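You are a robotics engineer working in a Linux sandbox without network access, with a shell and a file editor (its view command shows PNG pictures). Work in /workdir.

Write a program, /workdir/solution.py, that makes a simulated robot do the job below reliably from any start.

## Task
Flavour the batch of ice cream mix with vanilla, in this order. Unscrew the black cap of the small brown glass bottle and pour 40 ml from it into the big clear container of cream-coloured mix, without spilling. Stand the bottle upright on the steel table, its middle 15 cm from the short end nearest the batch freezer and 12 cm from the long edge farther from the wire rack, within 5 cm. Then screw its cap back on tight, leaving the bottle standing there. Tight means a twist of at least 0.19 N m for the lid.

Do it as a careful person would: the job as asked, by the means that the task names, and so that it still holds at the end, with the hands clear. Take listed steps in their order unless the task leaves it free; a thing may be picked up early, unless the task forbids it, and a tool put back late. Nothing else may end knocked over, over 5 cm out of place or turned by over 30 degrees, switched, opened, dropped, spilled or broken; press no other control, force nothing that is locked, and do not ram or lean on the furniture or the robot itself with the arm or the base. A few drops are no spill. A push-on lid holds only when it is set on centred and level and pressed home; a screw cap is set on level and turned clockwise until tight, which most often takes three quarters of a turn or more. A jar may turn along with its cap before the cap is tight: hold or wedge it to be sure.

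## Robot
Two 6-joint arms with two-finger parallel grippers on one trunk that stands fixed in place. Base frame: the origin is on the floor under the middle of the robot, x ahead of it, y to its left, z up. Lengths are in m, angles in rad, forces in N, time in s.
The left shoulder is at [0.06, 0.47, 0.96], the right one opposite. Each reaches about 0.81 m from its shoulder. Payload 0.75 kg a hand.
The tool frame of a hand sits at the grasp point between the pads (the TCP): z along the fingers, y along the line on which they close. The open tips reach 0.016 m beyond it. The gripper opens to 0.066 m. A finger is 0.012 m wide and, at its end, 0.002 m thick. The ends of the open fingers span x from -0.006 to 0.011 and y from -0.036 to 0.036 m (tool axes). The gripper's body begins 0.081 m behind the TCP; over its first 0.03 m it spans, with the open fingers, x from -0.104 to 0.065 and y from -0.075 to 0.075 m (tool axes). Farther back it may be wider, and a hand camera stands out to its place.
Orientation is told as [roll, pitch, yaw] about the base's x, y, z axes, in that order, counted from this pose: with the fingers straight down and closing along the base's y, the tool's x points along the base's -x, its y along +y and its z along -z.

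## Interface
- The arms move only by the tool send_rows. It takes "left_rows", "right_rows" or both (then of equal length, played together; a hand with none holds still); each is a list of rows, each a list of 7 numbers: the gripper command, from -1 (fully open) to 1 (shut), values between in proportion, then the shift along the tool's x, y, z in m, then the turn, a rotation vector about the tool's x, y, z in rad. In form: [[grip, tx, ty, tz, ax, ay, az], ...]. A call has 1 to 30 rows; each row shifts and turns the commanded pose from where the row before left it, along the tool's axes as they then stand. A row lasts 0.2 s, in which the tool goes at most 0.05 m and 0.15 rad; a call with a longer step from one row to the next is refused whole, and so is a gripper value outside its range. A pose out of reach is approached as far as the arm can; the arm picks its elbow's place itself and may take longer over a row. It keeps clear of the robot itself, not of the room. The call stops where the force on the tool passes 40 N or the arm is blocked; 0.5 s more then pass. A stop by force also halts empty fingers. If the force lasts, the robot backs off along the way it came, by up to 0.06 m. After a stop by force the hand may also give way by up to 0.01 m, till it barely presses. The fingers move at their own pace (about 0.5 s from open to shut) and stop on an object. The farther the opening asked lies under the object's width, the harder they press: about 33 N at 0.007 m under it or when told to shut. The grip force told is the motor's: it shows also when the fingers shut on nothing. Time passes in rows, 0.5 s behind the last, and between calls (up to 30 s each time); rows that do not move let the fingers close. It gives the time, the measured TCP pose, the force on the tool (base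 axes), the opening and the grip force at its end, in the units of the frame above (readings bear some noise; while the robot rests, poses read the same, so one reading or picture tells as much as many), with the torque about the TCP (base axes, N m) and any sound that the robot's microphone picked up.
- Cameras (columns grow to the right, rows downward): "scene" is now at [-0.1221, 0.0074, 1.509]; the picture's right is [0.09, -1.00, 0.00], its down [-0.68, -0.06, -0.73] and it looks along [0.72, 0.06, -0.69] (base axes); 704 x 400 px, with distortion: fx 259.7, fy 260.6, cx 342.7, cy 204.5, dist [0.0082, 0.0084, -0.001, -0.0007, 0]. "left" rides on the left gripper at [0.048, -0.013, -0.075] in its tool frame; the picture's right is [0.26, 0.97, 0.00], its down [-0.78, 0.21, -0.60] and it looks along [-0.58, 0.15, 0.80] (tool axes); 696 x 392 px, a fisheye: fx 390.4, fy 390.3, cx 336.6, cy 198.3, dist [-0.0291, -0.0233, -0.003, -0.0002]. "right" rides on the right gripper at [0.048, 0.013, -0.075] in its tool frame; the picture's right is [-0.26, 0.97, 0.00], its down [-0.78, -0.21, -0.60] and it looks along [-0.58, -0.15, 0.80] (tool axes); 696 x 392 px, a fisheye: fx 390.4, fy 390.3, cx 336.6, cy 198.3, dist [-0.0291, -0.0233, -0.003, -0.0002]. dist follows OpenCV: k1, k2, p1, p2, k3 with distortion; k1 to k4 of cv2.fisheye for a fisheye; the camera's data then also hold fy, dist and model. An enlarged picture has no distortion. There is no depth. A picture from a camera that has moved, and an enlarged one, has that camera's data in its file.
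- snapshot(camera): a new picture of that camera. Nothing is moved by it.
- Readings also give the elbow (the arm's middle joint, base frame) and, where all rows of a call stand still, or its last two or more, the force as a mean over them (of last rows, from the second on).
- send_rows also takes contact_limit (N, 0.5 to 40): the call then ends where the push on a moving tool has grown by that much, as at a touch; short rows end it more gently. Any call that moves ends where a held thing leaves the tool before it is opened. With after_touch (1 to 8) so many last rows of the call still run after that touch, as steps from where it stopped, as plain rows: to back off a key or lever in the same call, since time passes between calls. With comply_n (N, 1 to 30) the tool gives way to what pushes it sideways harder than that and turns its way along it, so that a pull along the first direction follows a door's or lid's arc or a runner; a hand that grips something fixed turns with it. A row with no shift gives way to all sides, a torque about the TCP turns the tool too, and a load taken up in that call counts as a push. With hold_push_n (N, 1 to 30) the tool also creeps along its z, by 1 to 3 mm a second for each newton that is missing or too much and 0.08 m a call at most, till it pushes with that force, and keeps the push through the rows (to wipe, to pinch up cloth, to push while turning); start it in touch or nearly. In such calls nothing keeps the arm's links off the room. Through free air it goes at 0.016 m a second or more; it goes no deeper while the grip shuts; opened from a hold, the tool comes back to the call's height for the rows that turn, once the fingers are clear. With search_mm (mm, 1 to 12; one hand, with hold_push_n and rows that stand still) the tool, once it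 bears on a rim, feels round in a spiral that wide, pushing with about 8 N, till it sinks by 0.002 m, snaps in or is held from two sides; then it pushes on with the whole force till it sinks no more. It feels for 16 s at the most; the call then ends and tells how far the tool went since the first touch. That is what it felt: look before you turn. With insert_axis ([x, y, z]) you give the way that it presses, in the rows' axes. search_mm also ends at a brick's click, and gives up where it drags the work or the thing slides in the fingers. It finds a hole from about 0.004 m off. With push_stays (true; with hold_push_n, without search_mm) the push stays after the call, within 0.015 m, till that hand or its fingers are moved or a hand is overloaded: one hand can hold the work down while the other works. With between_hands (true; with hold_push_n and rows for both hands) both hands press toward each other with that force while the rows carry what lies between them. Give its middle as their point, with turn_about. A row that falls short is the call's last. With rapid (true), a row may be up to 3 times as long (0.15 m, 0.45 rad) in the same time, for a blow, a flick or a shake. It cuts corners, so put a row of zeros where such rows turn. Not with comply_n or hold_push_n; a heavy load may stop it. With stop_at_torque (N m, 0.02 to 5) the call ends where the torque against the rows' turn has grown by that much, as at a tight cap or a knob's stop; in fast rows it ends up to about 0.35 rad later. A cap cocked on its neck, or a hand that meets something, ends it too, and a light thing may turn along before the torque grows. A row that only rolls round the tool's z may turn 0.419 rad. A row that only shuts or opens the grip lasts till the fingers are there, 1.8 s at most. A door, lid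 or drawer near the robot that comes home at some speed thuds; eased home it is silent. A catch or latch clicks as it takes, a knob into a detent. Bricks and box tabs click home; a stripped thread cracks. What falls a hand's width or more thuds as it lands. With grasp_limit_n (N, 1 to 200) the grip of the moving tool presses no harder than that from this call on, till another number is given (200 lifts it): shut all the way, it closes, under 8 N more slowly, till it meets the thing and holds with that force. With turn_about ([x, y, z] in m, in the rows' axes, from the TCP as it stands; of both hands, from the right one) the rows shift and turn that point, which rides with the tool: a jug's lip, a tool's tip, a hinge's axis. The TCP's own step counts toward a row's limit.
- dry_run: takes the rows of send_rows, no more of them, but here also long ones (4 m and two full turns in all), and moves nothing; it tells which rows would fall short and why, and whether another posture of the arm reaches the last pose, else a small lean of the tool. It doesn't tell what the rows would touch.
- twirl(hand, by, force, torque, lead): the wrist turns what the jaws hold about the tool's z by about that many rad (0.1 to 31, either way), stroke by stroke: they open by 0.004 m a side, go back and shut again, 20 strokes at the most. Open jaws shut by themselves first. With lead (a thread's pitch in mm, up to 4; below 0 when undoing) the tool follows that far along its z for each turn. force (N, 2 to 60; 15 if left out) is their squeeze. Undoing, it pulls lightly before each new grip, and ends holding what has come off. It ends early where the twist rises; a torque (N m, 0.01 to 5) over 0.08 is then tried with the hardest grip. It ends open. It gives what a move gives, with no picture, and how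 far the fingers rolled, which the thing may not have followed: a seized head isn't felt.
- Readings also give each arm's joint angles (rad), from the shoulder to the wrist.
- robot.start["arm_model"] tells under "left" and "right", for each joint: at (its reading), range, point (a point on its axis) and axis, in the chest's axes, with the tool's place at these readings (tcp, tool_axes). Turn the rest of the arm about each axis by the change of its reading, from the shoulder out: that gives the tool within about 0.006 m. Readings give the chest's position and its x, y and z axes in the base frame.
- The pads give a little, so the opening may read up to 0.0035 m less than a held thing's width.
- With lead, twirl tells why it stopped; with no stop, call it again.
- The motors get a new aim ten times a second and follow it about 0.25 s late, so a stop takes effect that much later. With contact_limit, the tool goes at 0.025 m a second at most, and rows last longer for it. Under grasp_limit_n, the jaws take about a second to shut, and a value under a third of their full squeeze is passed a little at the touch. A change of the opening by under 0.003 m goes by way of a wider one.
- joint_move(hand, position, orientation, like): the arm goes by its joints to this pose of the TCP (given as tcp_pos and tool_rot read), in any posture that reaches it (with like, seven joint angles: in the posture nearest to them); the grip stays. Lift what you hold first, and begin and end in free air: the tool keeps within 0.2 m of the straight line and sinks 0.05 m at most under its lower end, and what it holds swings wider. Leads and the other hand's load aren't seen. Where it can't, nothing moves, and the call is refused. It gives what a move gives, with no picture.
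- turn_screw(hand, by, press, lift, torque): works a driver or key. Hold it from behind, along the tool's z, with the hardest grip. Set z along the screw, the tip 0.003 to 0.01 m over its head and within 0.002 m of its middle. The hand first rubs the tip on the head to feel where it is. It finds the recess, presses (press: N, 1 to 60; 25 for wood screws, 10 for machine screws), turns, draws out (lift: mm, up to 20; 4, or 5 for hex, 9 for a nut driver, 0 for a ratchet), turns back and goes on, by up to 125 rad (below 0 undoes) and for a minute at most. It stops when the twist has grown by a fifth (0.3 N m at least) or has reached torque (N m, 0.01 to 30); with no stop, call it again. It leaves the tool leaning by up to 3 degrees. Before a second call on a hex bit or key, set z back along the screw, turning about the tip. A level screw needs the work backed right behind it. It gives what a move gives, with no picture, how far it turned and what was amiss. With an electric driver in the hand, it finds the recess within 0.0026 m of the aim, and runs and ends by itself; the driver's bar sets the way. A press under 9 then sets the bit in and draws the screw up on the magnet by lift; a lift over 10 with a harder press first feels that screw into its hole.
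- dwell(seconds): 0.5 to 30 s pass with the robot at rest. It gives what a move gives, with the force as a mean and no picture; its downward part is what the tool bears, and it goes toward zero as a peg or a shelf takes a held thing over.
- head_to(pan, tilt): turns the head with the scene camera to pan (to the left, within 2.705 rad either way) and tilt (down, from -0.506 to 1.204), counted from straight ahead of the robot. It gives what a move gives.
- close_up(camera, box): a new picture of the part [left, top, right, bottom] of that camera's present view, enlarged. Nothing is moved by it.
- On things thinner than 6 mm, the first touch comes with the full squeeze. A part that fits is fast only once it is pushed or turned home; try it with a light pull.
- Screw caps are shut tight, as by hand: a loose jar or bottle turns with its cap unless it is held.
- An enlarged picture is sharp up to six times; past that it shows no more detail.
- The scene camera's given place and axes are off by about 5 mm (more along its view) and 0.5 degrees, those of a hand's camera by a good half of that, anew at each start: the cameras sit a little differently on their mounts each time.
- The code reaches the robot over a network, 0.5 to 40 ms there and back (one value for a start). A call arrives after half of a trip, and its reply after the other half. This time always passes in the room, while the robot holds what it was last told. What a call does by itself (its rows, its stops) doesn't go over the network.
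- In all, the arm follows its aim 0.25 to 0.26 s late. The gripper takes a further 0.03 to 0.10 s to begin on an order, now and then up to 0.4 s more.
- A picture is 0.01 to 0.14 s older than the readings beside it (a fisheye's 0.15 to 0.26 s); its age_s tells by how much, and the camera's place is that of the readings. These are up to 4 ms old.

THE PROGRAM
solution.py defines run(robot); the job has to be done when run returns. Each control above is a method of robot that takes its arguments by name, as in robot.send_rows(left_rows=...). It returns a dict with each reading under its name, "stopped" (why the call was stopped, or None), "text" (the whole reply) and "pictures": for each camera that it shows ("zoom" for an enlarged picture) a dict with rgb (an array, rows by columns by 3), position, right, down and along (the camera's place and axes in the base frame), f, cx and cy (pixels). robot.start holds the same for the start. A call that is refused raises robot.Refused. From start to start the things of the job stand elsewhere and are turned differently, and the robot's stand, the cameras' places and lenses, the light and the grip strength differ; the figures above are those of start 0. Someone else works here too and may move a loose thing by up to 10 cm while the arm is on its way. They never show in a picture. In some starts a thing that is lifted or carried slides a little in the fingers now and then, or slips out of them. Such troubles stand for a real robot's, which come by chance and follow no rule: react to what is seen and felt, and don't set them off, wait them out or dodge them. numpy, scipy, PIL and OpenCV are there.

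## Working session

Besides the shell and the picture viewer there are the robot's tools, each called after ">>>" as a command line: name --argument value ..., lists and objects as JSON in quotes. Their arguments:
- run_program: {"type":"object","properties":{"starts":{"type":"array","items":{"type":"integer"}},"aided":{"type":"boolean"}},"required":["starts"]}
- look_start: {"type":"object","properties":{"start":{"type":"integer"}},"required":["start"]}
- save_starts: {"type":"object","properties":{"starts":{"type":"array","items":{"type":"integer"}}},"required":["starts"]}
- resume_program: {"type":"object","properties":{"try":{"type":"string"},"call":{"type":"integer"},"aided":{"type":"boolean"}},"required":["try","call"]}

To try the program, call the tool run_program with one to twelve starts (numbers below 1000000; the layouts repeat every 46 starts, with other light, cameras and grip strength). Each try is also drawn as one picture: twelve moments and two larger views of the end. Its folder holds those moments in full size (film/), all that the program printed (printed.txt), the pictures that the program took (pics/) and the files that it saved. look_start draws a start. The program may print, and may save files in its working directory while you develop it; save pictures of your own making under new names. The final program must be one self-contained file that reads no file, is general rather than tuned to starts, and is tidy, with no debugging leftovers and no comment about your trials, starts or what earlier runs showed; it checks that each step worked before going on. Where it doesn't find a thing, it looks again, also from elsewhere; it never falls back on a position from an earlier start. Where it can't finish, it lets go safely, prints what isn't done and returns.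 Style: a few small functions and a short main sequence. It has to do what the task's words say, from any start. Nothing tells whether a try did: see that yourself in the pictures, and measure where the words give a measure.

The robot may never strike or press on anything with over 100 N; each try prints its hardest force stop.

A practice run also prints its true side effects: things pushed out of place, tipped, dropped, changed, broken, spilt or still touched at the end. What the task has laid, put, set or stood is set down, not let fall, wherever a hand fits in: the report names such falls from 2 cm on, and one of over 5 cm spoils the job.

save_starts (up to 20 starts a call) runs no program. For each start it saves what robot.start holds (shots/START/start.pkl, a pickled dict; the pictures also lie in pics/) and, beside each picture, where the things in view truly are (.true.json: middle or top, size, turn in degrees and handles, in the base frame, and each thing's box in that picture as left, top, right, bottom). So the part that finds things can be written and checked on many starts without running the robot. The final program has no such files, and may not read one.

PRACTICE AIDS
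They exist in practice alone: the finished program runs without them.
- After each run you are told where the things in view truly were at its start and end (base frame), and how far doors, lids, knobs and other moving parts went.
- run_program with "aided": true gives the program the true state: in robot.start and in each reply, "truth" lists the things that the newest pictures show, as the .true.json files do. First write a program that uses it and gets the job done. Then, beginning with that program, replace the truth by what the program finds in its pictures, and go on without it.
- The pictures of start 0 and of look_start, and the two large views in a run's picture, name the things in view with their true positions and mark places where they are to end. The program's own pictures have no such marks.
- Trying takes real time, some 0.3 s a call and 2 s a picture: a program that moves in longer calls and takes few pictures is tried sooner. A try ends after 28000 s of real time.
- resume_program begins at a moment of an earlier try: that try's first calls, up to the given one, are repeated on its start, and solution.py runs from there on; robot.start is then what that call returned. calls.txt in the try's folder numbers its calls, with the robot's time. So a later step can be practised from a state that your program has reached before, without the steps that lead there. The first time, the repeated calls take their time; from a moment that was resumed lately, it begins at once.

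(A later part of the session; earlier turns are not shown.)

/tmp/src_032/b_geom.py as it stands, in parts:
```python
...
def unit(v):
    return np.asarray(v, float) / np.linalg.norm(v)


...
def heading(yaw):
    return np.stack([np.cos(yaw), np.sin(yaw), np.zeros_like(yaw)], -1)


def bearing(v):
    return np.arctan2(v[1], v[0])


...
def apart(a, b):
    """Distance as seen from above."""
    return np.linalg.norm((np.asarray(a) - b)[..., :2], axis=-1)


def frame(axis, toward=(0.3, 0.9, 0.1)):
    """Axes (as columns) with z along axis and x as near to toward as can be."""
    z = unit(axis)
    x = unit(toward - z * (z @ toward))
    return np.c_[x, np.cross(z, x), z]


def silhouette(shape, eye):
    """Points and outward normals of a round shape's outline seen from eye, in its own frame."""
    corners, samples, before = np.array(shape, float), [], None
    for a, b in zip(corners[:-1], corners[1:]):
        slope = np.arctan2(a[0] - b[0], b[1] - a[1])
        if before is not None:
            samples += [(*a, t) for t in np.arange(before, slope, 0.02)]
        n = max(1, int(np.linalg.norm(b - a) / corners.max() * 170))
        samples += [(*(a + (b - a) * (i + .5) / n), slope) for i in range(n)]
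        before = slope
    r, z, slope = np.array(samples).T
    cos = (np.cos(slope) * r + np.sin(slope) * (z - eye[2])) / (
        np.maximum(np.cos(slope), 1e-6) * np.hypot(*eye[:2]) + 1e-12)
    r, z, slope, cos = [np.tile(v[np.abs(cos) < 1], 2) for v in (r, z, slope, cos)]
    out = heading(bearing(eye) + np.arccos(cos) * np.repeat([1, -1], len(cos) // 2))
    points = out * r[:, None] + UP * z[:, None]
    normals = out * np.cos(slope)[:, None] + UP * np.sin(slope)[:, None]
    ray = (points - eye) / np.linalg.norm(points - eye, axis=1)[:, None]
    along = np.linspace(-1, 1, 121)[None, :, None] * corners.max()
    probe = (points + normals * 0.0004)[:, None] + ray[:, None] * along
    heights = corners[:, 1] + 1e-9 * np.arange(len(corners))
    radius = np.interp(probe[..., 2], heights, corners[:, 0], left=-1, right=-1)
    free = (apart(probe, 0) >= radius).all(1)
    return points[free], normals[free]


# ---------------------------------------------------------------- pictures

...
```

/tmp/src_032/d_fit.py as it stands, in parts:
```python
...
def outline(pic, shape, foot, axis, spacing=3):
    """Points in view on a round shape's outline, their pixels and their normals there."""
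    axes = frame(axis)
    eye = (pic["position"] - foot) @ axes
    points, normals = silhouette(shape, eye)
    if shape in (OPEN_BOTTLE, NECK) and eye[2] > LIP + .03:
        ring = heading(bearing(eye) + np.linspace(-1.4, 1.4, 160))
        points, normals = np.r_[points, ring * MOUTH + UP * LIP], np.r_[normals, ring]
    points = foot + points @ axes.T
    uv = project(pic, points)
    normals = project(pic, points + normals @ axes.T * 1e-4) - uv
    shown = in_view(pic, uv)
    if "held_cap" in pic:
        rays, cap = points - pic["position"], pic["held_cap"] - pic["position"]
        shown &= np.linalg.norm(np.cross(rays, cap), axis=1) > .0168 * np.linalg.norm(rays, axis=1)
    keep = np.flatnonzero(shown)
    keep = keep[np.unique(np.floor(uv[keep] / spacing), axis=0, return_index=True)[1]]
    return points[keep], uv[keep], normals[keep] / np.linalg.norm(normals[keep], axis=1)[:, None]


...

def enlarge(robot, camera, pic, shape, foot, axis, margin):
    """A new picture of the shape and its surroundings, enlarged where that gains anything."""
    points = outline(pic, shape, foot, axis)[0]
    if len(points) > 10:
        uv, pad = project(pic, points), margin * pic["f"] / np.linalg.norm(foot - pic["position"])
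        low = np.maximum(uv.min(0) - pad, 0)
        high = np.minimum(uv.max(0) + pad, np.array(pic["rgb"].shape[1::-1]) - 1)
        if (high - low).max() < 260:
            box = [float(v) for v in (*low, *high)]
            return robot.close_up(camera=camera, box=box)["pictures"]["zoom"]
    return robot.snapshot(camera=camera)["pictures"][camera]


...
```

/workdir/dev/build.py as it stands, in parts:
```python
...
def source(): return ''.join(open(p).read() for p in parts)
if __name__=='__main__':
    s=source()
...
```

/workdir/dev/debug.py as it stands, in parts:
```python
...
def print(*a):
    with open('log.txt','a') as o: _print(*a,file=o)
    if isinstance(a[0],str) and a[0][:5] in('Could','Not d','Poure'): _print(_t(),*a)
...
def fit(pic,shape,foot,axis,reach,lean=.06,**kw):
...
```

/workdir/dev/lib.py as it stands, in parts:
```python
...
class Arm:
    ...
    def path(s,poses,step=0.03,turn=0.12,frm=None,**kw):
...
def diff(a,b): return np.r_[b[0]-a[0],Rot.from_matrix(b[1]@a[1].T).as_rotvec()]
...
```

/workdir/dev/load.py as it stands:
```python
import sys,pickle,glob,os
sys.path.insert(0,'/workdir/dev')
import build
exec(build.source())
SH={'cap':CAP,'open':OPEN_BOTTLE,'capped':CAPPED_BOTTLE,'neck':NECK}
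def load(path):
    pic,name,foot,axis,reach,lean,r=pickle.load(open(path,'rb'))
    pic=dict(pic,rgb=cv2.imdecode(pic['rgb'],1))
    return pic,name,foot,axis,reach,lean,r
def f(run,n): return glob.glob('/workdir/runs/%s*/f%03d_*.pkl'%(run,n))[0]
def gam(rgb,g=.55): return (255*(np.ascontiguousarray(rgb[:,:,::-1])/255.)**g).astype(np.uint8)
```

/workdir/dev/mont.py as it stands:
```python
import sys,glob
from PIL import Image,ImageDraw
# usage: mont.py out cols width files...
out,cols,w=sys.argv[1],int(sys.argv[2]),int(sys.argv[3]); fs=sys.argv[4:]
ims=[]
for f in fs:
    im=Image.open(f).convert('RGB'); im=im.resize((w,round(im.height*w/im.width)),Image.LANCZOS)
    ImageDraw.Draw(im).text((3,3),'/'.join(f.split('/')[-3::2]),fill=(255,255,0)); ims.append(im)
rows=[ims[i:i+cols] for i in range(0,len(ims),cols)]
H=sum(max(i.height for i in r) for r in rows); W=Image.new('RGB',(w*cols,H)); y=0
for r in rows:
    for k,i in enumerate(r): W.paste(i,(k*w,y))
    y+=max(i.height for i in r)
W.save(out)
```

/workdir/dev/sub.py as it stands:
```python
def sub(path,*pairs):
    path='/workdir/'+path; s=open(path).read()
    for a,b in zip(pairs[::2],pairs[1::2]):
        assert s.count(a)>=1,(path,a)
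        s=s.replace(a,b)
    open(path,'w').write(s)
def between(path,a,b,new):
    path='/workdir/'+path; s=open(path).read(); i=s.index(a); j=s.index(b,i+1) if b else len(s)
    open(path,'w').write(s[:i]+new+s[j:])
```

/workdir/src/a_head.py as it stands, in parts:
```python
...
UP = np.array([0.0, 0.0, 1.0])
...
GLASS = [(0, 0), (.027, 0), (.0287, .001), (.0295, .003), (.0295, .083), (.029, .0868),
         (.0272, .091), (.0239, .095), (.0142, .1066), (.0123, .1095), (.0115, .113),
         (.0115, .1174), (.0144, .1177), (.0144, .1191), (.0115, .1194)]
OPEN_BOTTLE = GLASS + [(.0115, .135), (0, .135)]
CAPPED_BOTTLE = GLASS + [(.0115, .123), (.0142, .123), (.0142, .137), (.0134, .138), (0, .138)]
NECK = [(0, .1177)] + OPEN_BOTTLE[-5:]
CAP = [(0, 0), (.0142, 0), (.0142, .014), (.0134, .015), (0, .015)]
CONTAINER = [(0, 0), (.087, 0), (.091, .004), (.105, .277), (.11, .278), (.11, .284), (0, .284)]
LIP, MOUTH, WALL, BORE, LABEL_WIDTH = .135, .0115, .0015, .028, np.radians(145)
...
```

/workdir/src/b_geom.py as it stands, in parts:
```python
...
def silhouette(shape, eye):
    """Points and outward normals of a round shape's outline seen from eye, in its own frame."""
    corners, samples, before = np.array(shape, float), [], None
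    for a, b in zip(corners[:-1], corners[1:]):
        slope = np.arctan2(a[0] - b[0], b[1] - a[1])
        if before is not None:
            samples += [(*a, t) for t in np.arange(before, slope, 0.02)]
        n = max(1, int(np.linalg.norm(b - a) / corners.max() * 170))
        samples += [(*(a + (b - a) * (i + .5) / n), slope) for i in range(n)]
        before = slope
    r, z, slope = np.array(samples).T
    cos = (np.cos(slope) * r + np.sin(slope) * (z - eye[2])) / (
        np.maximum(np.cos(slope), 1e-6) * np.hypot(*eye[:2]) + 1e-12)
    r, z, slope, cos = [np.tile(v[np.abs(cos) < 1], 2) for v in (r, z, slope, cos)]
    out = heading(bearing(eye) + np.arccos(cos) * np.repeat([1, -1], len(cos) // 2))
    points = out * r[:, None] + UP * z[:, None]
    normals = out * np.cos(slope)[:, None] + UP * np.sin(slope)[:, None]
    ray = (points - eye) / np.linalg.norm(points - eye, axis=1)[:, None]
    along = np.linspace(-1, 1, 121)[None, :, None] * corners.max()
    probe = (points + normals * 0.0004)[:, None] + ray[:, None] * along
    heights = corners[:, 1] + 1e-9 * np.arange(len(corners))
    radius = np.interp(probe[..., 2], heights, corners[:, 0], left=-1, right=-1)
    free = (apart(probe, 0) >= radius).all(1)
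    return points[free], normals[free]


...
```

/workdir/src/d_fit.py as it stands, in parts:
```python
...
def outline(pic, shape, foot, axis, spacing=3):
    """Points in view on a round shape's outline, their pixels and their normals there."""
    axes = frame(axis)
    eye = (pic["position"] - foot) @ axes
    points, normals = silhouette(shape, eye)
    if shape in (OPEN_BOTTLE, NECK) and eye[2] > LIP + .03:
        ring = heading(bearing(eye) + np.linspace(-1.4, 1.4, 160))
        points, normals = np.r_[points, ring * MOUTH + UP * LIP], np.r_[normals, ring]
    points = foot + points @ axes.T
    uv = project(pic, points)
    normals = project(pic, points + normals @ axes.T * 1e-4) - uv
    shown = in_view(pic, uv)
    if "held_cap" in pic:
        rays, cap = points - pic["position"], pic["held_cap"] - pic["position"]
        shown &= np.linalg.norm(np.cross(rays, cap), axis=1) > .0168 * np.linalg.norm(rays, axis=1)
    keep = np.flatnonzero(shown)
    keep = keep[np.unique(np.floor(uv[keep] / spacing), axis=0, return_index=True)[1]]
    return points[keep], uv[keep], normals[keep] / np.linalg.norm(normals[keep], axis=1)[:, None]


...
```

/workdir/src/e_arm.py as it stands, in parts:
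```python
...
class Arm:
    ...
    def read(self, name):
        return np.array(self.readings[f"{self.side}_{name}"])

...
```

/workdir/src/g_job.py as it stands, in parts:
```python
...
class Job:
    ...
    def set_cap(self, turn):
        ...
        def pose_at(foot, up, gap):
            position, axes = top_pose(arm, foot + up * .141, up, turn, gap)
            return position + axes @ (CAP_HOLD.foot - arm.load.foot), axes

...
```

View /tmp/m.png

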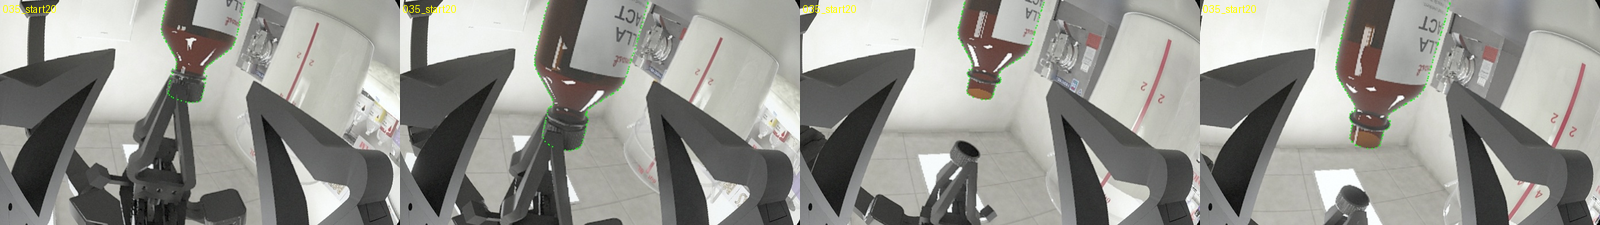

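```bash
cd /workdir; cat > /tmp/top.py <<'E'
import sys,re
sys.path.insert(0,'/workdir/dev'); import build
src=build.source()
src=src.replace("along = np.linspace(-1, 1, 121)","along = np.linspace(-1, BEHIND[0], 121)").replace("if shape in (OPEN_BOTTLE, NECK) and","if shape[-1][1] == LIP and")
BEHIND=[1]
exec(src)
import pickle,glob
SH={'cap':CAP,'open':OPEN_BOTTLE,'capped':CAPPED_BOTTLE,'neck':NECK}
def load(path):
    pic,name,foot,axis,reach,lean,r=pickle.load(open(path,'rb'))
    return dict(pic,rgb=cv2.imdecode(pic['rgb'],1)),name,foot,axis,reach,lean,r
def upper(s): return [(0,.081),(.0295,.081)]+s[4:]
def draw(pic,shape,r,path):
    im=(255*(np.ascontiguousarray(pic['rgb'][:,:,::-1])/255.)**.55).astype(np.uint8)
    for u,v in outline(pic,shape,r[0],r[1],5)[1]: cv2.circle(im,(int(round(u)),int(round(v))),1,(0,255,0),-1)
    cv2.imwrite(path,im)
if __name__=='__main__':
  for p in sorted(glob.glob('/workdir/runs/%s/f*_close_in.pkl'%sys.argv[1])):
    pic,name,foot,axis,reach,lean,r=load(p)
    if name=='cap' or pic['position'][2]<1.1: continue
    h=SH[name][-1][1]; s='%s %-6s %.3f old q%.2f ax %s |'%(p[18:31],name,np.max(reach),r[2],np.round(r[1][:2],3))
    for k,(sh,b) in enumerate([(SH[name],0),(upper(SH[name]),0)]):
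        BEHIND[0]=b
        n=fit(pic,sh,foot,axis,max(np.max(reach),.012),lean)
        s+=' q%.2f ax %s dtop %s |'%(n[2],np.round(n[1][:2],3),np.round((n[0]+n[1]*h-r[0]-r[1]*h)*1e3,1))
        draw(pic,sh,n,'/tmp/t%d_%s_%s.jpg'%(k,p.split('/')[-2][9:],p.split('/')[-1][:4]))
    print(s,flush=True)
E
python3 /tmp/top.py 035_start20
```

```text
start20/f007_ capped 0.030 old q0.50 ax [0.016 0.04 ] | q0.77 ax [ 0.071 -0.015] dtop [ 4.  -2.2  1.7] | q0.82 ax [ 0.071 -0.017] dtop [ 4.  -2.2  1.6] |
start20/f008_ capped 0.008 old q0.45 ax [0.002 0.096] | q0.67 ax [0.065 0.037] dtop [ 4.5 -4.5  1.3] | q0.74 ax [ 0.083 -0.003] dtop [ 4.5 -5.2  0.8] |
start20/f034_ open   0.030 old q0.46 ax [0.1   0.098] | q0.41 ax [0.095 0.074] dtop [-0.1 -1.3  0.2] | q0.57 ax [0.028 0.057] dtop [-3.7 -2.1  0.6] |
start20/f035_ open   0.008 old q0.37 ax [0.103 0.073] | q0.45 ax [0.13  0.057] dtop [-0.5 -0.2 -1.2] | q0.45 ax [0.118 0.065] dtop [-0.2 -0.  -0.4] |
start20/f054_ open   0.030 old q0.56 ax [0.132 0.065] | q0.48 ax [0.128 0.059] dtop [-0.3 -0.4 -0.1] | q0.33 ax [0.035 0.092] dtop [30.   6.5 33.9] |
start20/f055_ open   0.008 old q0.52 ax [0.134 0.058] | q0.40 ax [0.135 0.059] dtop [0.1 0.1 0.3] | q0.68 ax [ 0.12  -0.009] dtop [1.3 0.7 2.7] |
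start20/f072_ open   0.030 old q0.62 ax [0.141 0.079] | q0.59 ax [0.133 0.067] dtop [-1.6 -1.9 -4.9] | q0.33 ax [0.049 0.099] dtop [27.1  5.9 28. ] |
start20/f073_ open   0.008 old q0.51 ax [0.144 0.072] | q0.42 ax [0.138 0.065] dtop [-0.1 -0.  -0.2] | q0.57 ax [0.143 0.022] dtop [-0.2  0.1 -0.6] |
start20/f096_ open   0.030 old q0.55 ax [0.046 0.106] | q0.25 ax [0.036 0.078] dtop [ -4.3  -4.6 -21.9] | q0.49 ax [0.056 0.076] dtop [0.5 0.6 3. ] |
start20/f097_ open   0.008 old q0.43 ax [0.063 0.109] | q0.35 ax [0.062 0.1  ] dtop [-0.1 -0.1 -0.6] | q0.38 ax [0.057 0.094] dtop [0.4 0.3 1.4] |
start20/f114_ open   0.030 old q0.67 ax [0.137 0.063] | q0.57 ax [0.113 0.073] dtop [-1.3  0.5  0. ] | q0.29 ax [0.031 0.091] dtop [30.2  7.3 35.2] |
start20/f115_ open   0.008 old q0.54 ax [0.129 0.044] | q0.42 ax [0.136 0.055] dtop [-0.3 -0.1 -0.6] | q0.57 ax [0.137 0.009] dtop [-0.   0.1 -0. ] |
```

```bash
cd /tmp; python3 /workdir/dev/mont.py /tmp/m.png 3 520 t1_*20_f007.jpg t1_*20_f008.jpg t1_*20_f034.jpg t1_*20_f055.jpg t1_*20_f073.jpg t1_*20_f115.jpg
```

```text
(no output)
```

View /tmp/m.png

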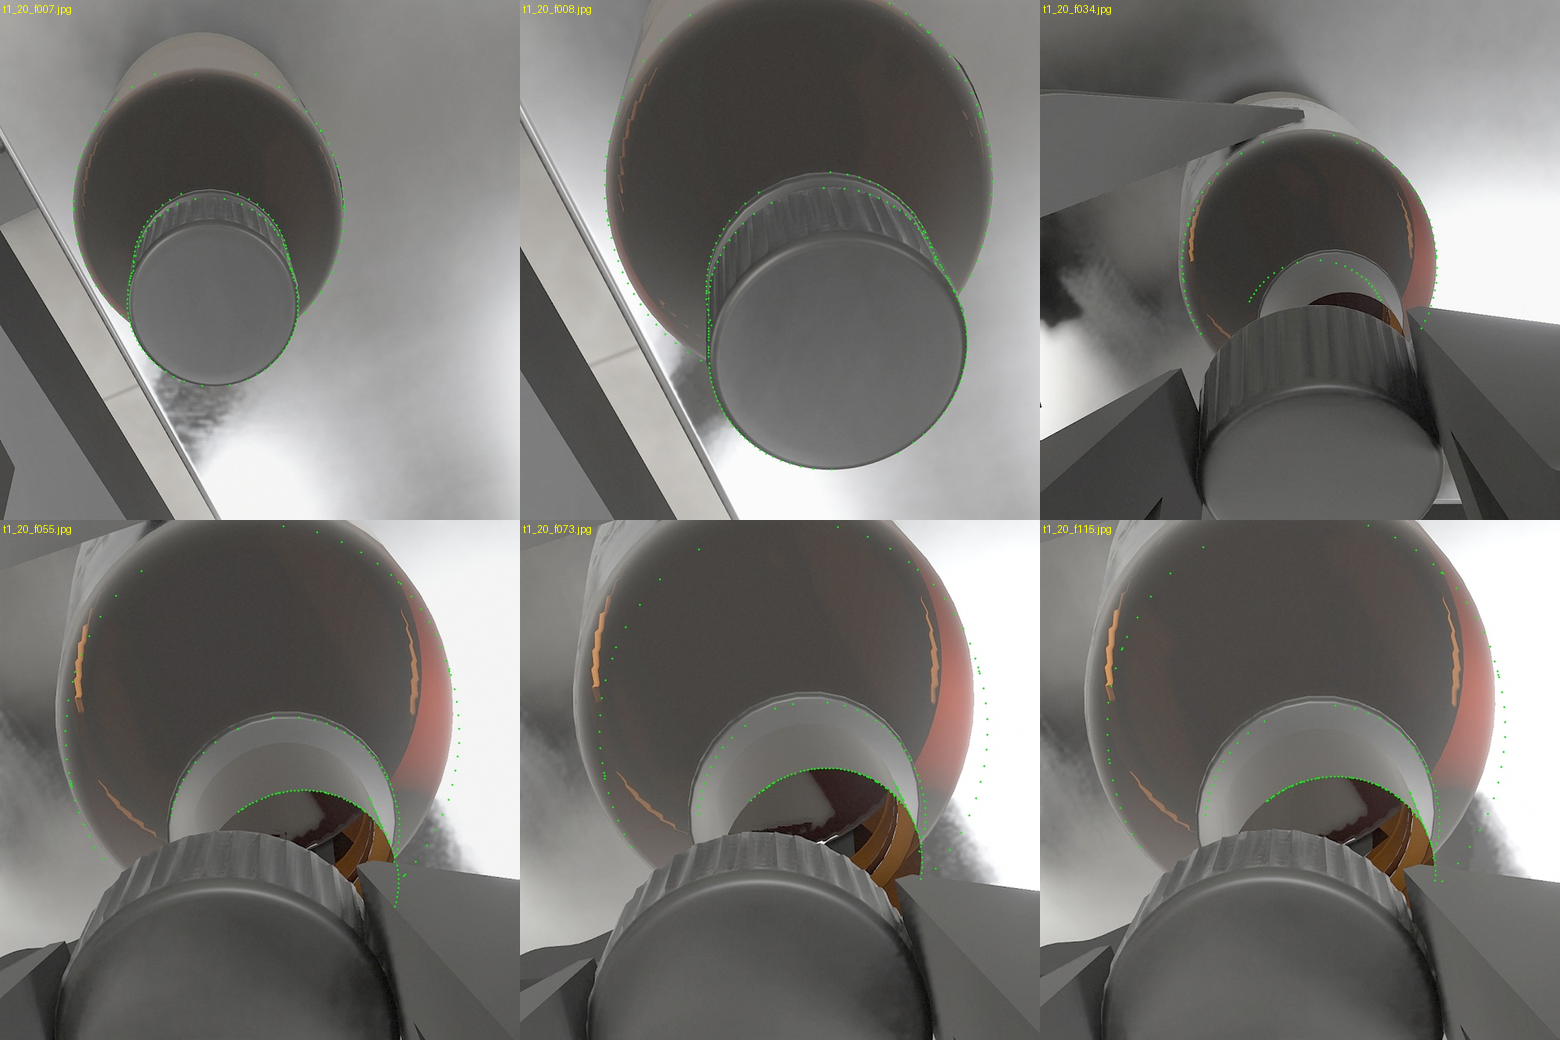

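```bash
cd /workdir; cp -r src /tmp/src_035; cat dev/sub.py; python3 - <<'E'
import sys; sys.path.insert(0,'/workdir/dev')
from sub import *
between('src/b_geom.py','def silhouette(shape, eye):','# ---------------------------------------------------------------- pictures','''def silhouette(shape, eye, inner=False):
    """Points and outward normals of a round shape's outline seen from eye, in its own frame.

    With inner, that takes in where one part of the shape stands out against another.
    """
    corners, span, samples = np.array(shape, float), np.hypot(*eye[:2]), []
    slopes, step = np.arctan2(*(np.diff(corners, axis=0) * [-1, 1]).T), corners[:, 0].max() / 60
    for a, b, slope, before in zip(corners, corners[1:], slopes, np.r_[slopes[0], slopes]):
        for around in np.arange(0, np.pi * a[0], step) / max(a[0], step):
            facing = np.arctan((span * np.cos(around) - a[0]) / (a[1] - eye[2]))
            samples += [(*a, facing, around)] * bool(before < facing < slope)
        cos = (a[0] + np.tan(slope) * (a[1] - eye[2])) / span
        if abs(cos) < 1:
            line = np.linspace(a, b, int(np.linalg.norm(b - a) / step) + 2)[1:]
            samples += [(*point, slope, np.arccos(cos)) for point in line]
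    r, z, slope, around = np.array(samples + [(*s[:3], -s[3]) for s in samples]).T[..., None]
    out = heading(bearing(eye) + around[:, 0])
    points, normals = out * r + UP * z, out * np.cos(slope) + UP * np.sin(slope)
    ray = (points - eye) / np.linalg.norm(points - eye, axis=1)[:, None]
    along = np.linspace(-1, 0 if inner else 1, 121)[None, :, None] * corners.max()
    probe = (points + normals * 0.0004)[:, None] + ray[:, None] * along
    heights = corners[:, 1] + 1e-9 * np.arange(len(corners))
    radius = np.interp(probe[..., 2], heights, corners[:, 0], left=-1, right=-1)
    free = (apart(probe, 0) >= radius).all(1)
    return points[free], normals[free]


''')
sub('src/d_fit.py','''    points, normals = silhouette(shape, eye)
    if shape in (OPEN_BOTTLE, NECK) and eye[2] > LIP + .03:
        ring = heading(bearing(eye) + np.linspace(-1.4, 1.4, 160))
''','''    points, normals = silhouette(shape, eye, inner=shape[0][1] > 0)
    if shape[-1][1] == LIP and eye[2] > LIP + .03:
        ring = heading(bearing(eye) + np.arange(-1.4, 1.4, max(shape)[0] / 60 / MOUTH))
''')
E
sed -n '/def silhouette/,/^# ---/p' src/b_geom.py | tail -8
sed -i 's/^src=src.replace.*$//' /tmp/top.py; sed -i 's/enumerate(\[(SH\[name\],0),(upper(SH\[name\]),0)\])/enumerate([(upper(SH[name]),0)])/; s/t%d_%s_%s.jpg.%(k,/t1_%s_%s.jpg'"'"'%(/' /tmp/top.py; time python3 /tmp/top.py 035_start20
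```

```text
def sub(path,*pairs):
    path='/workdir/'+path; s=open(path).read()
    for a,b in zip(pairs[::2],pairs[1::2]):
        assert s.count(a)>=1,(path,a)
        s=s.replace(a,b)
    open(path,'w').write(s)
def between(path,a,b,new):
    path='/workdir/'+path; s=open(path).read(); i=s.index(a); j=s.index(b,i+1) if b else len(s)
    open(path,'w').write(s[:i]+new+s[j:])
    probe = (points + normals * 0.0004)[:, None] + ray[:, None] * along
    heights = corners[:, 1] + 1e-9 * np.arange(len(corners))
    radius = np.interp(probe[..., 2], heights, corners[:, 0], left=-1, right=-1)
    free = (apart(probe, 0) >= radius).all(1)
    return points[free], normals[free]


# ---------------------------------------------------------------- pictures
start20/f007_ capped 0.030 old q0.50 ax [0.016 0.04 ] | q0.84 ax [ 0.074 -0.007] dtop [ 3.4 -2.5 -0.4] |
start20/f008_ capped 0.008 old q0.45 ax [0.002 0.096] | q0.71 ax [ 0.083 -0.002] dtop [ 4.5 -5.1  0.8] |
start20/f034_ open   0.030 old q0.46 ax [0.1   0.098] | q0.48 ax [0.042 0.088] dtop [-2.3 -0.2  0.7] |
start20/f035_ open   0.008 old q0.37 ax [0.103 0.073] | q0.44 ax [0.109 0.065] dtop [ 1.2  5.1 -1.9] |
start20/f054_ open   0.030 old q0.56 ax [0.132 0.065] | q0.58 ax [0.04  0.095] dtop [-4.5  1.9  0.7] |
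start20/f055_ open   0.008 old q0.52 ax [0.134 0.058] | q0.46 ax [0.164 0.036] dtop [ 6.2  4.3 -0.1] |
start20/f072_ open   0.030 old q0.62 ax [0.141 0.079] | q0.67 ax [0.04  0.098] dtop [-5.1  1.2  0.3] |
start20/f073_ open   0.008 old q0.51 ax [0.144 0.072] | q0.45 ax [0.155 0.041] dtop [ 5.   4.5 -0.5] |
start20/f096_ open   0.030 old q0.55 ax [0.046 0.106] | q0.59 ax [0.048 0.09 ] dtop [-34.6  -7.9 -44.6] |
start20/f097_ open   0.008 old q0.43 ax [0.063 0.109] | q0.16 ax [0.045 0.109] dtop [-7.   0.1 -2.1] |
start20/f114_ open   0.030 old q0.67 ax [0.137 0.063] | q0.68 ax [0.045 0.098] dtop [-3.3  3.3  5. ] |
start20/f115_ open   0.008 old q0.54 ax [0.129 0.044] | q0.46 ax [0.145 0.034] dtop [ 4.4  4.2 -0. ] |
real	0m20.235s
user	0m24.368s
sys	0m0.778s
```

```bash
cd /tmp; python3 /workdir/dev/mont.py /tmp/m.png 3 520 t1_*20_f034.jpg t1_*20_f054.jpg t1_*20_f114.jpg t1_*20_f035.jpg t1_*20_f055.jpg t1_*20_f115.jpg
```

```text
(no output)
```

View /tmp/m.png

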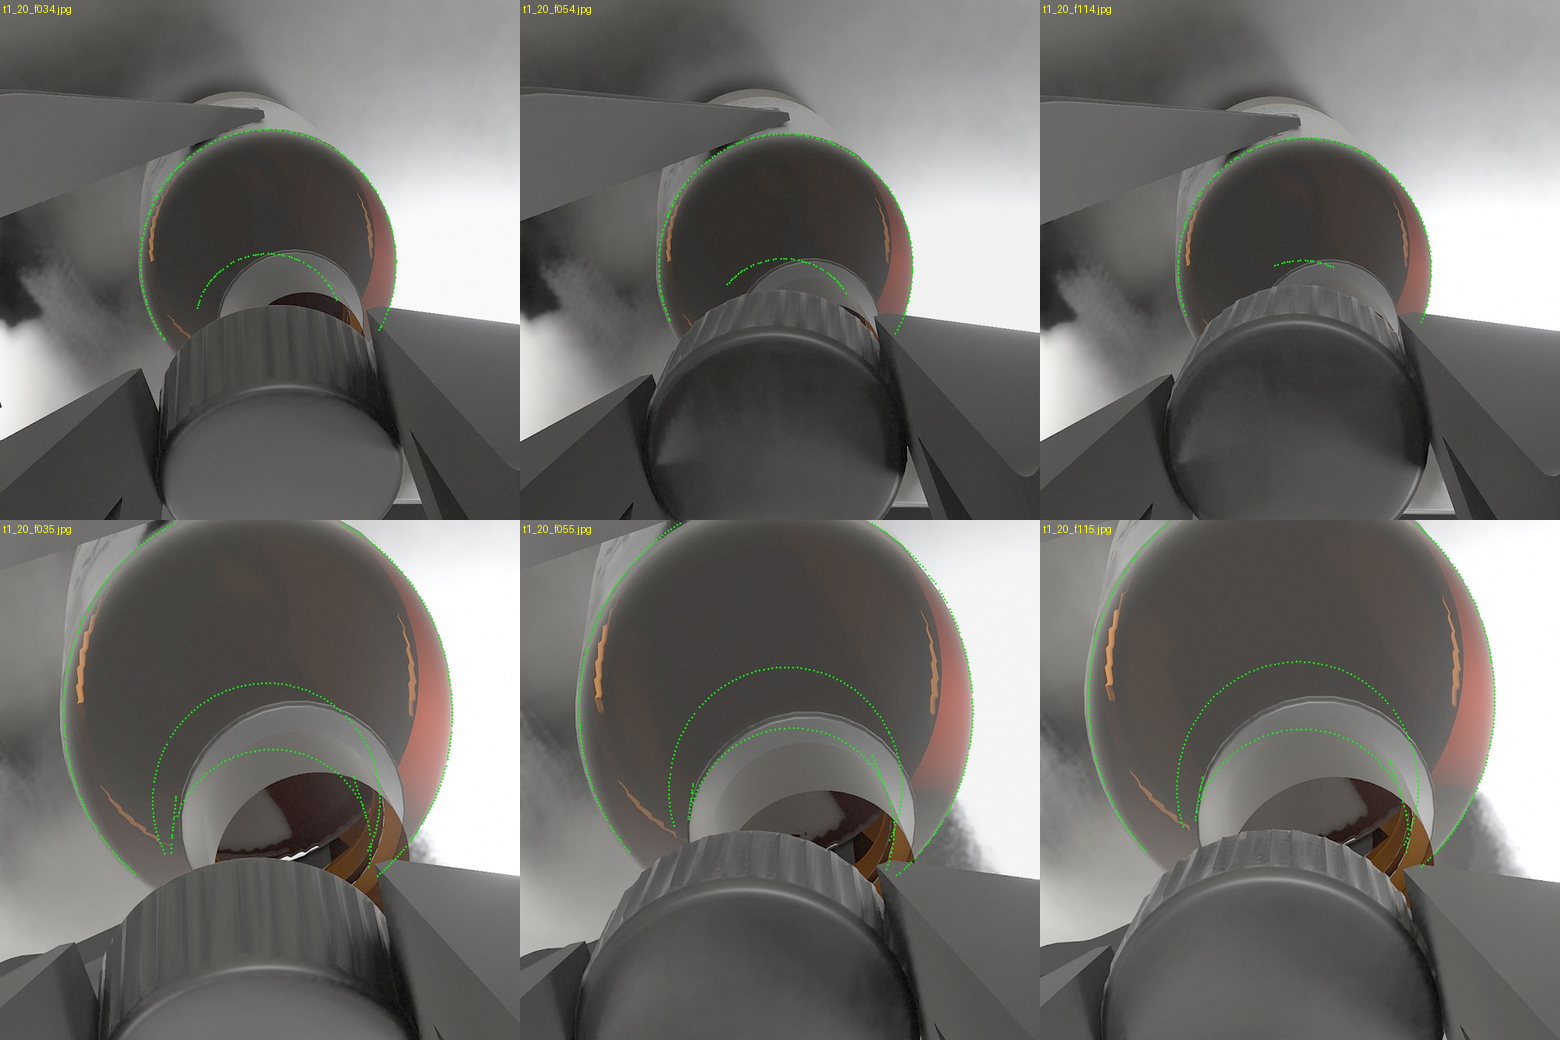

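```bash
cd /workdir; python3 - <<'E'
import sys; sys.path.insert(0,'/workdir/dev')
from sub import *
sub('src/a_head.py','NECK = [(0, .1177)] + OPEN_BOTTLE[-5:]\n','''NECK = [(0, .1177)] + OPEN_BOTTLE[12:]
SHOULDER = [(0, .081), (.0295, .081)] + GLASS[4:8] + [(0, .095)]        # above the label
''')
sub('src/d_fit.py','def enlarge(','''def fit_from_above(pic, shape, foot, axis, reach):
    """As fit, for a bottle: its axis runs from the shoulder to the neck, each found by itself."""
    low = fit(pic, SHOULDER, foot, axis, reach, .005)[0] + axis * .084
    high = fit(pic, NECK[:1] + shape[12:], low - axis * .084, axis, (.008, .008, .001), .005)[0]
    axis = unit(high + axis * .126 - low)
    return fit(pic, SHOULDER[:2] + shape[4:], low - axis * .084, axis, .003, .02)


def enlarge(''')
E
cat > /tmp/top.py <<'E'
exec(open('/workdir/dev/load.py').read())
def draw(pic,shape,r,path):
    im=gam(pic['rgb'])
    for u,v in outline(pic,shape,r[0],r[1],5)[1]: cv2.circle(im,(int(round(u)),int(round(v))),1,(0,255,0),-1)
    cv2.imwrite(path,im)
for run in sys.argv[1:]:
  for p in sorted(glob.glob('/workdir/runs/%s/f*_close_in.pkl'%run)):
    pic,name,foot,axis,reach,lean,r=load(p)
    if name=='cap' or pic['position'][2]<1.1 or pic['along'][2]>-.5: continue
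    h=SH[name][-1][1]; s='%s %-6s %s %.3f old q%.2f ax %s |'%(p[14:31],name,'H' if 'held_cap' in pic else ' ',np.max(reach),r[2],np.round(r[1][:2],3))
    n=fit_from_above(pic,SH[name],foot,axis,max(np.max(reach),.012))
    s+=' q%.2f ax %s dtop %s'%(n[2],np.round(n[1][:2],3),np.round((n[0]+n[1]*h-r[0]-r[1]*h)*1e3,1))
    draw(pic,SHOULDER[:2]+SH[name][4:],n,'/tmp/t1_%s_%s.jpg'%(p.split('/')[-2][9:],p.split('/')[-1][:4]))
    print(s,flush=True)
E
export OMP_NUM_THREADS=1; time (python3 /tmp/top.py 035_start20 035_start21 035_start14 035_start29 035_start33 > /tmp/a.txt & python3 /tmp/top.py '034_*' > /tmp/b.txt; wait); cat /tmp/a.txt /tmp/b.txt
```

```text
035_start20/f007_ capped   0.030 old q0.50 ax [0.016 0.04 ] | q0.81 ax [ 0.086 -0.016] dtop [ 4.2 -3.  -0.5]
035_start20/f008_ capped   0.008 old q0.45 ax [0.002 0.096] | q0.76 ax [ 0.077 -0.014] dtop [ 4.4 -5.4  0.5]
035_start20/f034_ open   H 0.030 old q0.46 ax [0.1   0.098] | q0.69 ax [-0.114 -0.068] dtop [-11.   -8.8   0.2]
035_start20/f035_ open   H 0.008 old q0.37 ax [0.103 0.073] | q0.50 ax [ 0.063 -0.073] dtop [-1.4 -2.5 -1.6]
035_start20/f054_ open   H 0.030 old q0.56 ax [0.132 0.065] | q0.67 ax [-0.143 -0.068] dtop [-13.6  -6.1   0.9]
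035_start20/f055_ open   H 0.008 old q0.52 ax [0.134 0.058] | q0.81 ax [ 0.067 -0.031] dtop [0.5 0.5 0.5]
035_start20/f072_ open   H 0.030 old q0.62 ax [0.141 0.079] | q0.66 ax [-0.12  -0.064] dtop [-13.8  -7.6   0.1]
035_start20/f073_ open   H 0.008 old q0.51 ax [0.144 0.072] | q0.86 ax [ 0.075 -0.03 ] dtop [0.3 0.4 0.2]
035_start20/f096_ open   H 0.030 old q0.55 ax [0.046 0.106] | q0.76 ax [ 0.066 -0.028] dtop [-34.3 -14.5 -44.4]
035_start20/f097_ open   H 0.008 old q0.43 ax [0.063 0.109] | q0.10 ax [ 0.133 -0.081] dtop [-8.5  0.7 -4.5]
035_start20/f114_ open   H 0.030 old q0.67 ax [0.137 0.063] | q0.88 ax [ 0.053 -0.037] dtop [-2.2 -3.5  7.7]
035_start20/f115_ open   H 0.008 old q0.54 ax [0.129 0.044] | q0.86 ax [ 0.075 -0.032] dtop [0.5 0.4 0.7]
035_start21/f002_ capped   0.030 old q0.72 ax [-0.02  -0.008] | q0.85 ax [-0.032 -0.004] dtop [ 0.1 -0.2  0.6]
035_start21/f003_ capped   0.008 old q0.80 ax [-0.031 -0.008] | q0.81 ax [-0.034 -0.002] dtop [-0.2  0.2 -0.2]
035_start21/f033_ open   H 0.030 old q0.70 ax [-0.026  0.   ] | q0.90 ax [-0.026 -0.008] dtop [ 0.7 -0.1 -1.9]
035_start21/f034_ open   H 0.008 old q0.73 ax [-0.031 -0.003] | q0.90 ax [-0.029 -0.006] dtop [ 0.4  0.1 -1.3]
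035_start21/f073_ open   H 0.030 old q0.72 ax [-0.037  0.008] | q0.88 ax [-0.032 -0.   ] dtop [ 1.1  0.  -2.9]
035_start21/f074_ open   H 0.008 old q0.72 ax [-0.032  0.003] | q0.91 ax [-0.032 -0.001] dtop [ 0.5  0.1 -1.4]
035_start14/f026_ capped   0.030 old q0.83 ax [ 0.013 -0.026] | q0.73 ax [ 0.023 -0.026] dtop [ 0.   0.  -0.1]
035_start14/f027_ capped   0.008 old q0.91 ax [ 0.02  -0.026] | q0.62 ax [ 0.018 -0.03 ] dtop [-0.1 -0.2 -0.5]
035_start14/f055_ open   H 0.030 old q0.78 ax [-0.    -0.033] | q0.79 ax [ 0.    -0.041] dtop [ 0.7  0.2 -2.3]
035_start14/f056_ open   H 0.008 old q0.84 ax [ 0.01  -0.029] | q0.86 ax [ 0.011 -0.036] dtop [ 0.5  0.1 -1.7]
035_start29/f007_ capped   0.030 old q0.75 ax [0.025 0.006] | q0.86 ax [0.031 0.009] dtop [-0.5 -0.4 -2.1]
035_start29/f008_ capped   0.008 old q0.82 ax [0.018 0.007] | q0.85 ax [0.012 0.005] dtop [-0.1 -0.1 -0.1]
035_start29/f036_ open   H 0.030 old q0.87 ax [0.021 0.009] | q0.87 ax [0.024 0.011] dtop [-0.1 -0.  -0.4]
035_start29/f037_ open   H 0.008 old q0.92 ax [0.019 0.003] | q0.85 ax [0.024 0.006] dtop [-0.5 -0.1 -1.7]
035_start33/f025_ capped   0.030 old q0.91 ax [-0.051  0.007] | q0.83 ax [-0.054  0.002] dtop [-0.1 -0.2 -0.3]
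035_start33/f026_ capped   0.008 old q0.84 ax [-0.054  0.008] | q0.73 ax [-0.043  0.022] dtop [0.1 0.2 0.1]
035_start33/f058_ open   H 0.030 old q0.86 ax [-0.042  0.011] | q0.83 ax [-0.039  0.008] dtop [-0.2 -0.  -1.4]
035_start33/f059_ open   H 0.008 old q0.83 ax [-0.047  0.011] | q0.86 ax [-0.041  0.008] dtop [-0.4 -0.1 -1.6]
034_start11/f007_ capped   0.030 old q0.75 ax [0.01  0.001] | q0.80 ax [0.009 0.002] dtop [-0.1 -0.   1. ]
034_start11/f008_ capped   0.008 old q0.75 ax [0.017 0.002] | q0.75 ax [0.002 0.004] dtop [-0.9  0.1  0.1]
034_start11/f069_ open   H 0.030 old q0.82 ax [0.007 0.002] | q0.84 ax [0.009 0.008] dtop [-0.4 -0.1 -1.7]
034_start11/f070_ open   H 0.008 old q0.84 ax [ 0.004 -0.001] | q0.79 ax [0.009 0.006] dtop [-0.3 -0.  -0.7]
034_start13/f007_ capped   0.030 old q0.75 ax [-0.006  0.007] | q0.81 ax [0.005 0.006] dtop [ 0.1 -0.   0.8]
034_start13/f008_ capped   0.008 old q0.71 ax [-0.     0.005] | q0.76 ax [-0.016 -0.001] dtop [-1.3 -0.2  2.4]
034_start13/f038_ open   H 0.030 old q0.92 ax [-0.002  0.002] | q0.89 ax [0.004 0.004] dtop [-0.2 -0.  -1.3]
034_start13/f039_ open   H 0.008 old q0.79 ax [-0.007  0.006] | q0.87 ax [-0.     0.004] dtop [-0.3 -0.  -1.3]
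034_start3/f002_c capped   0.030 old q0.86 ax [ 0.018 -0.054] | q0.77 ax [ 0.023 -0.056] dtop [-0.4 -0.4 -0. ]
034_start3/f003_c capped   0.008 old q0.84 ax [ 0.026 -0.057] | q0.76 ax [ 0.024 -0.058] dtop [-0.7 -0.3 -0.6]
034_start3/f008_c capped   0.030 old q0.73 ax [ 0.017 -0.049] | q0.84 ax [ 0.012 -0.061] dtop [0.5 0.  2. ]
034_start3/f009_c capped   0.008 old q0.69 ax [ 0.028 -0.059] | q0.76 ax [ 0.017 -0.062] dtop [-0.8 -0.2  0.3]
034_start3/f037_c open   H 0.030 old q0.87 ax [ 0.009 -0.053] | q0.82 ax [ 0.006 -0.052] dtop [-0.1  0.  -0.4]
034_start3/f038_c open   H 0.008 old q0.79 ax [ 0.007 -0.058] | q0.79 ax [ 0.014 -0.056] dtop [-0.4 -0.  -1. ]
034_start4/f007_c capped   0.030 old q0.71 ax [-0.021 -0.006] | q0.86 ax [-0.017 -0.012] dtop [-1.1  0.3  3.1]
034_start4/f008_c capped   0.008 old q0.57 ax [-0.018 -0.011] | q0.77 ax [-0.017 -0.01 ] dtop [-0.7  0.1  1.6]
034_start4/f036_c open   H 0.030 old q0.76 ax [-0.033 -0.003] | q0.92 ax [-0.03  -0.002] dtop [-0.2  0.   0.4]
034_start4/f037_c open   H 0.008 old q0.78 ax [-0.033 -0.004] | q0.86 ax [-0.026 -0.005] dtop [ 0.3 -0.  -1. ]
034_start7/f002_c capped   0.030 old q0.75 ax [ 0.049 -0.018] | q0.83 ax [ 0.04  -0.015] dtop [-0.6  0.3 -0.1]
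034_start7/f003_c capped   0.008 old q0.72 ax [ 0.045 -0.016] | q0.71 ax [ 0.042 -0.012] dtop [-0.1  0.3  1.4]
034_start7/f035_c open   H 0.030 old q0.81 ax [ 0.042 -0.011] | q0.84 ax [ 0.033 -0.017] dtop [ 0.1  0.1 -0.4]
034_start7/f036_c open   H 0.008 old q0.77 ax [ 0.044 -0.009] | q0.88 ax [ 0.043 -0.015] dtop [ 0.4  0.  -1.6]
034_start8/f002_c capped   0.030 old q0.77 ax [-0.041 -0.032] | q0.87 ax [-0.045 -0.031] dtop [-0.3  0.   0.2]
034_start8/f003_c capped   0.008 old q0.69 ax [-0.032 -0.035] | q0.75 ax [-0.035 -0.031] dtop [-0.7 -0.2  1.6]
034_start8/f029_c open   H 0.030 old q0.85 ax [-0.04  -0.021] | q0.81 ax [-0.041 -0.02 ] dtop [-0.1  0.  -0.4]
034_start8/f030_c open   H 0.008 old q0.82 ax [-0.042 -0.025] | q0.82 ax [-0.041 -0.021] dtop [-0.3 -0.  -1.1]
real	0m43.530s
user	1m22.385s
sys	0m2.213s
```

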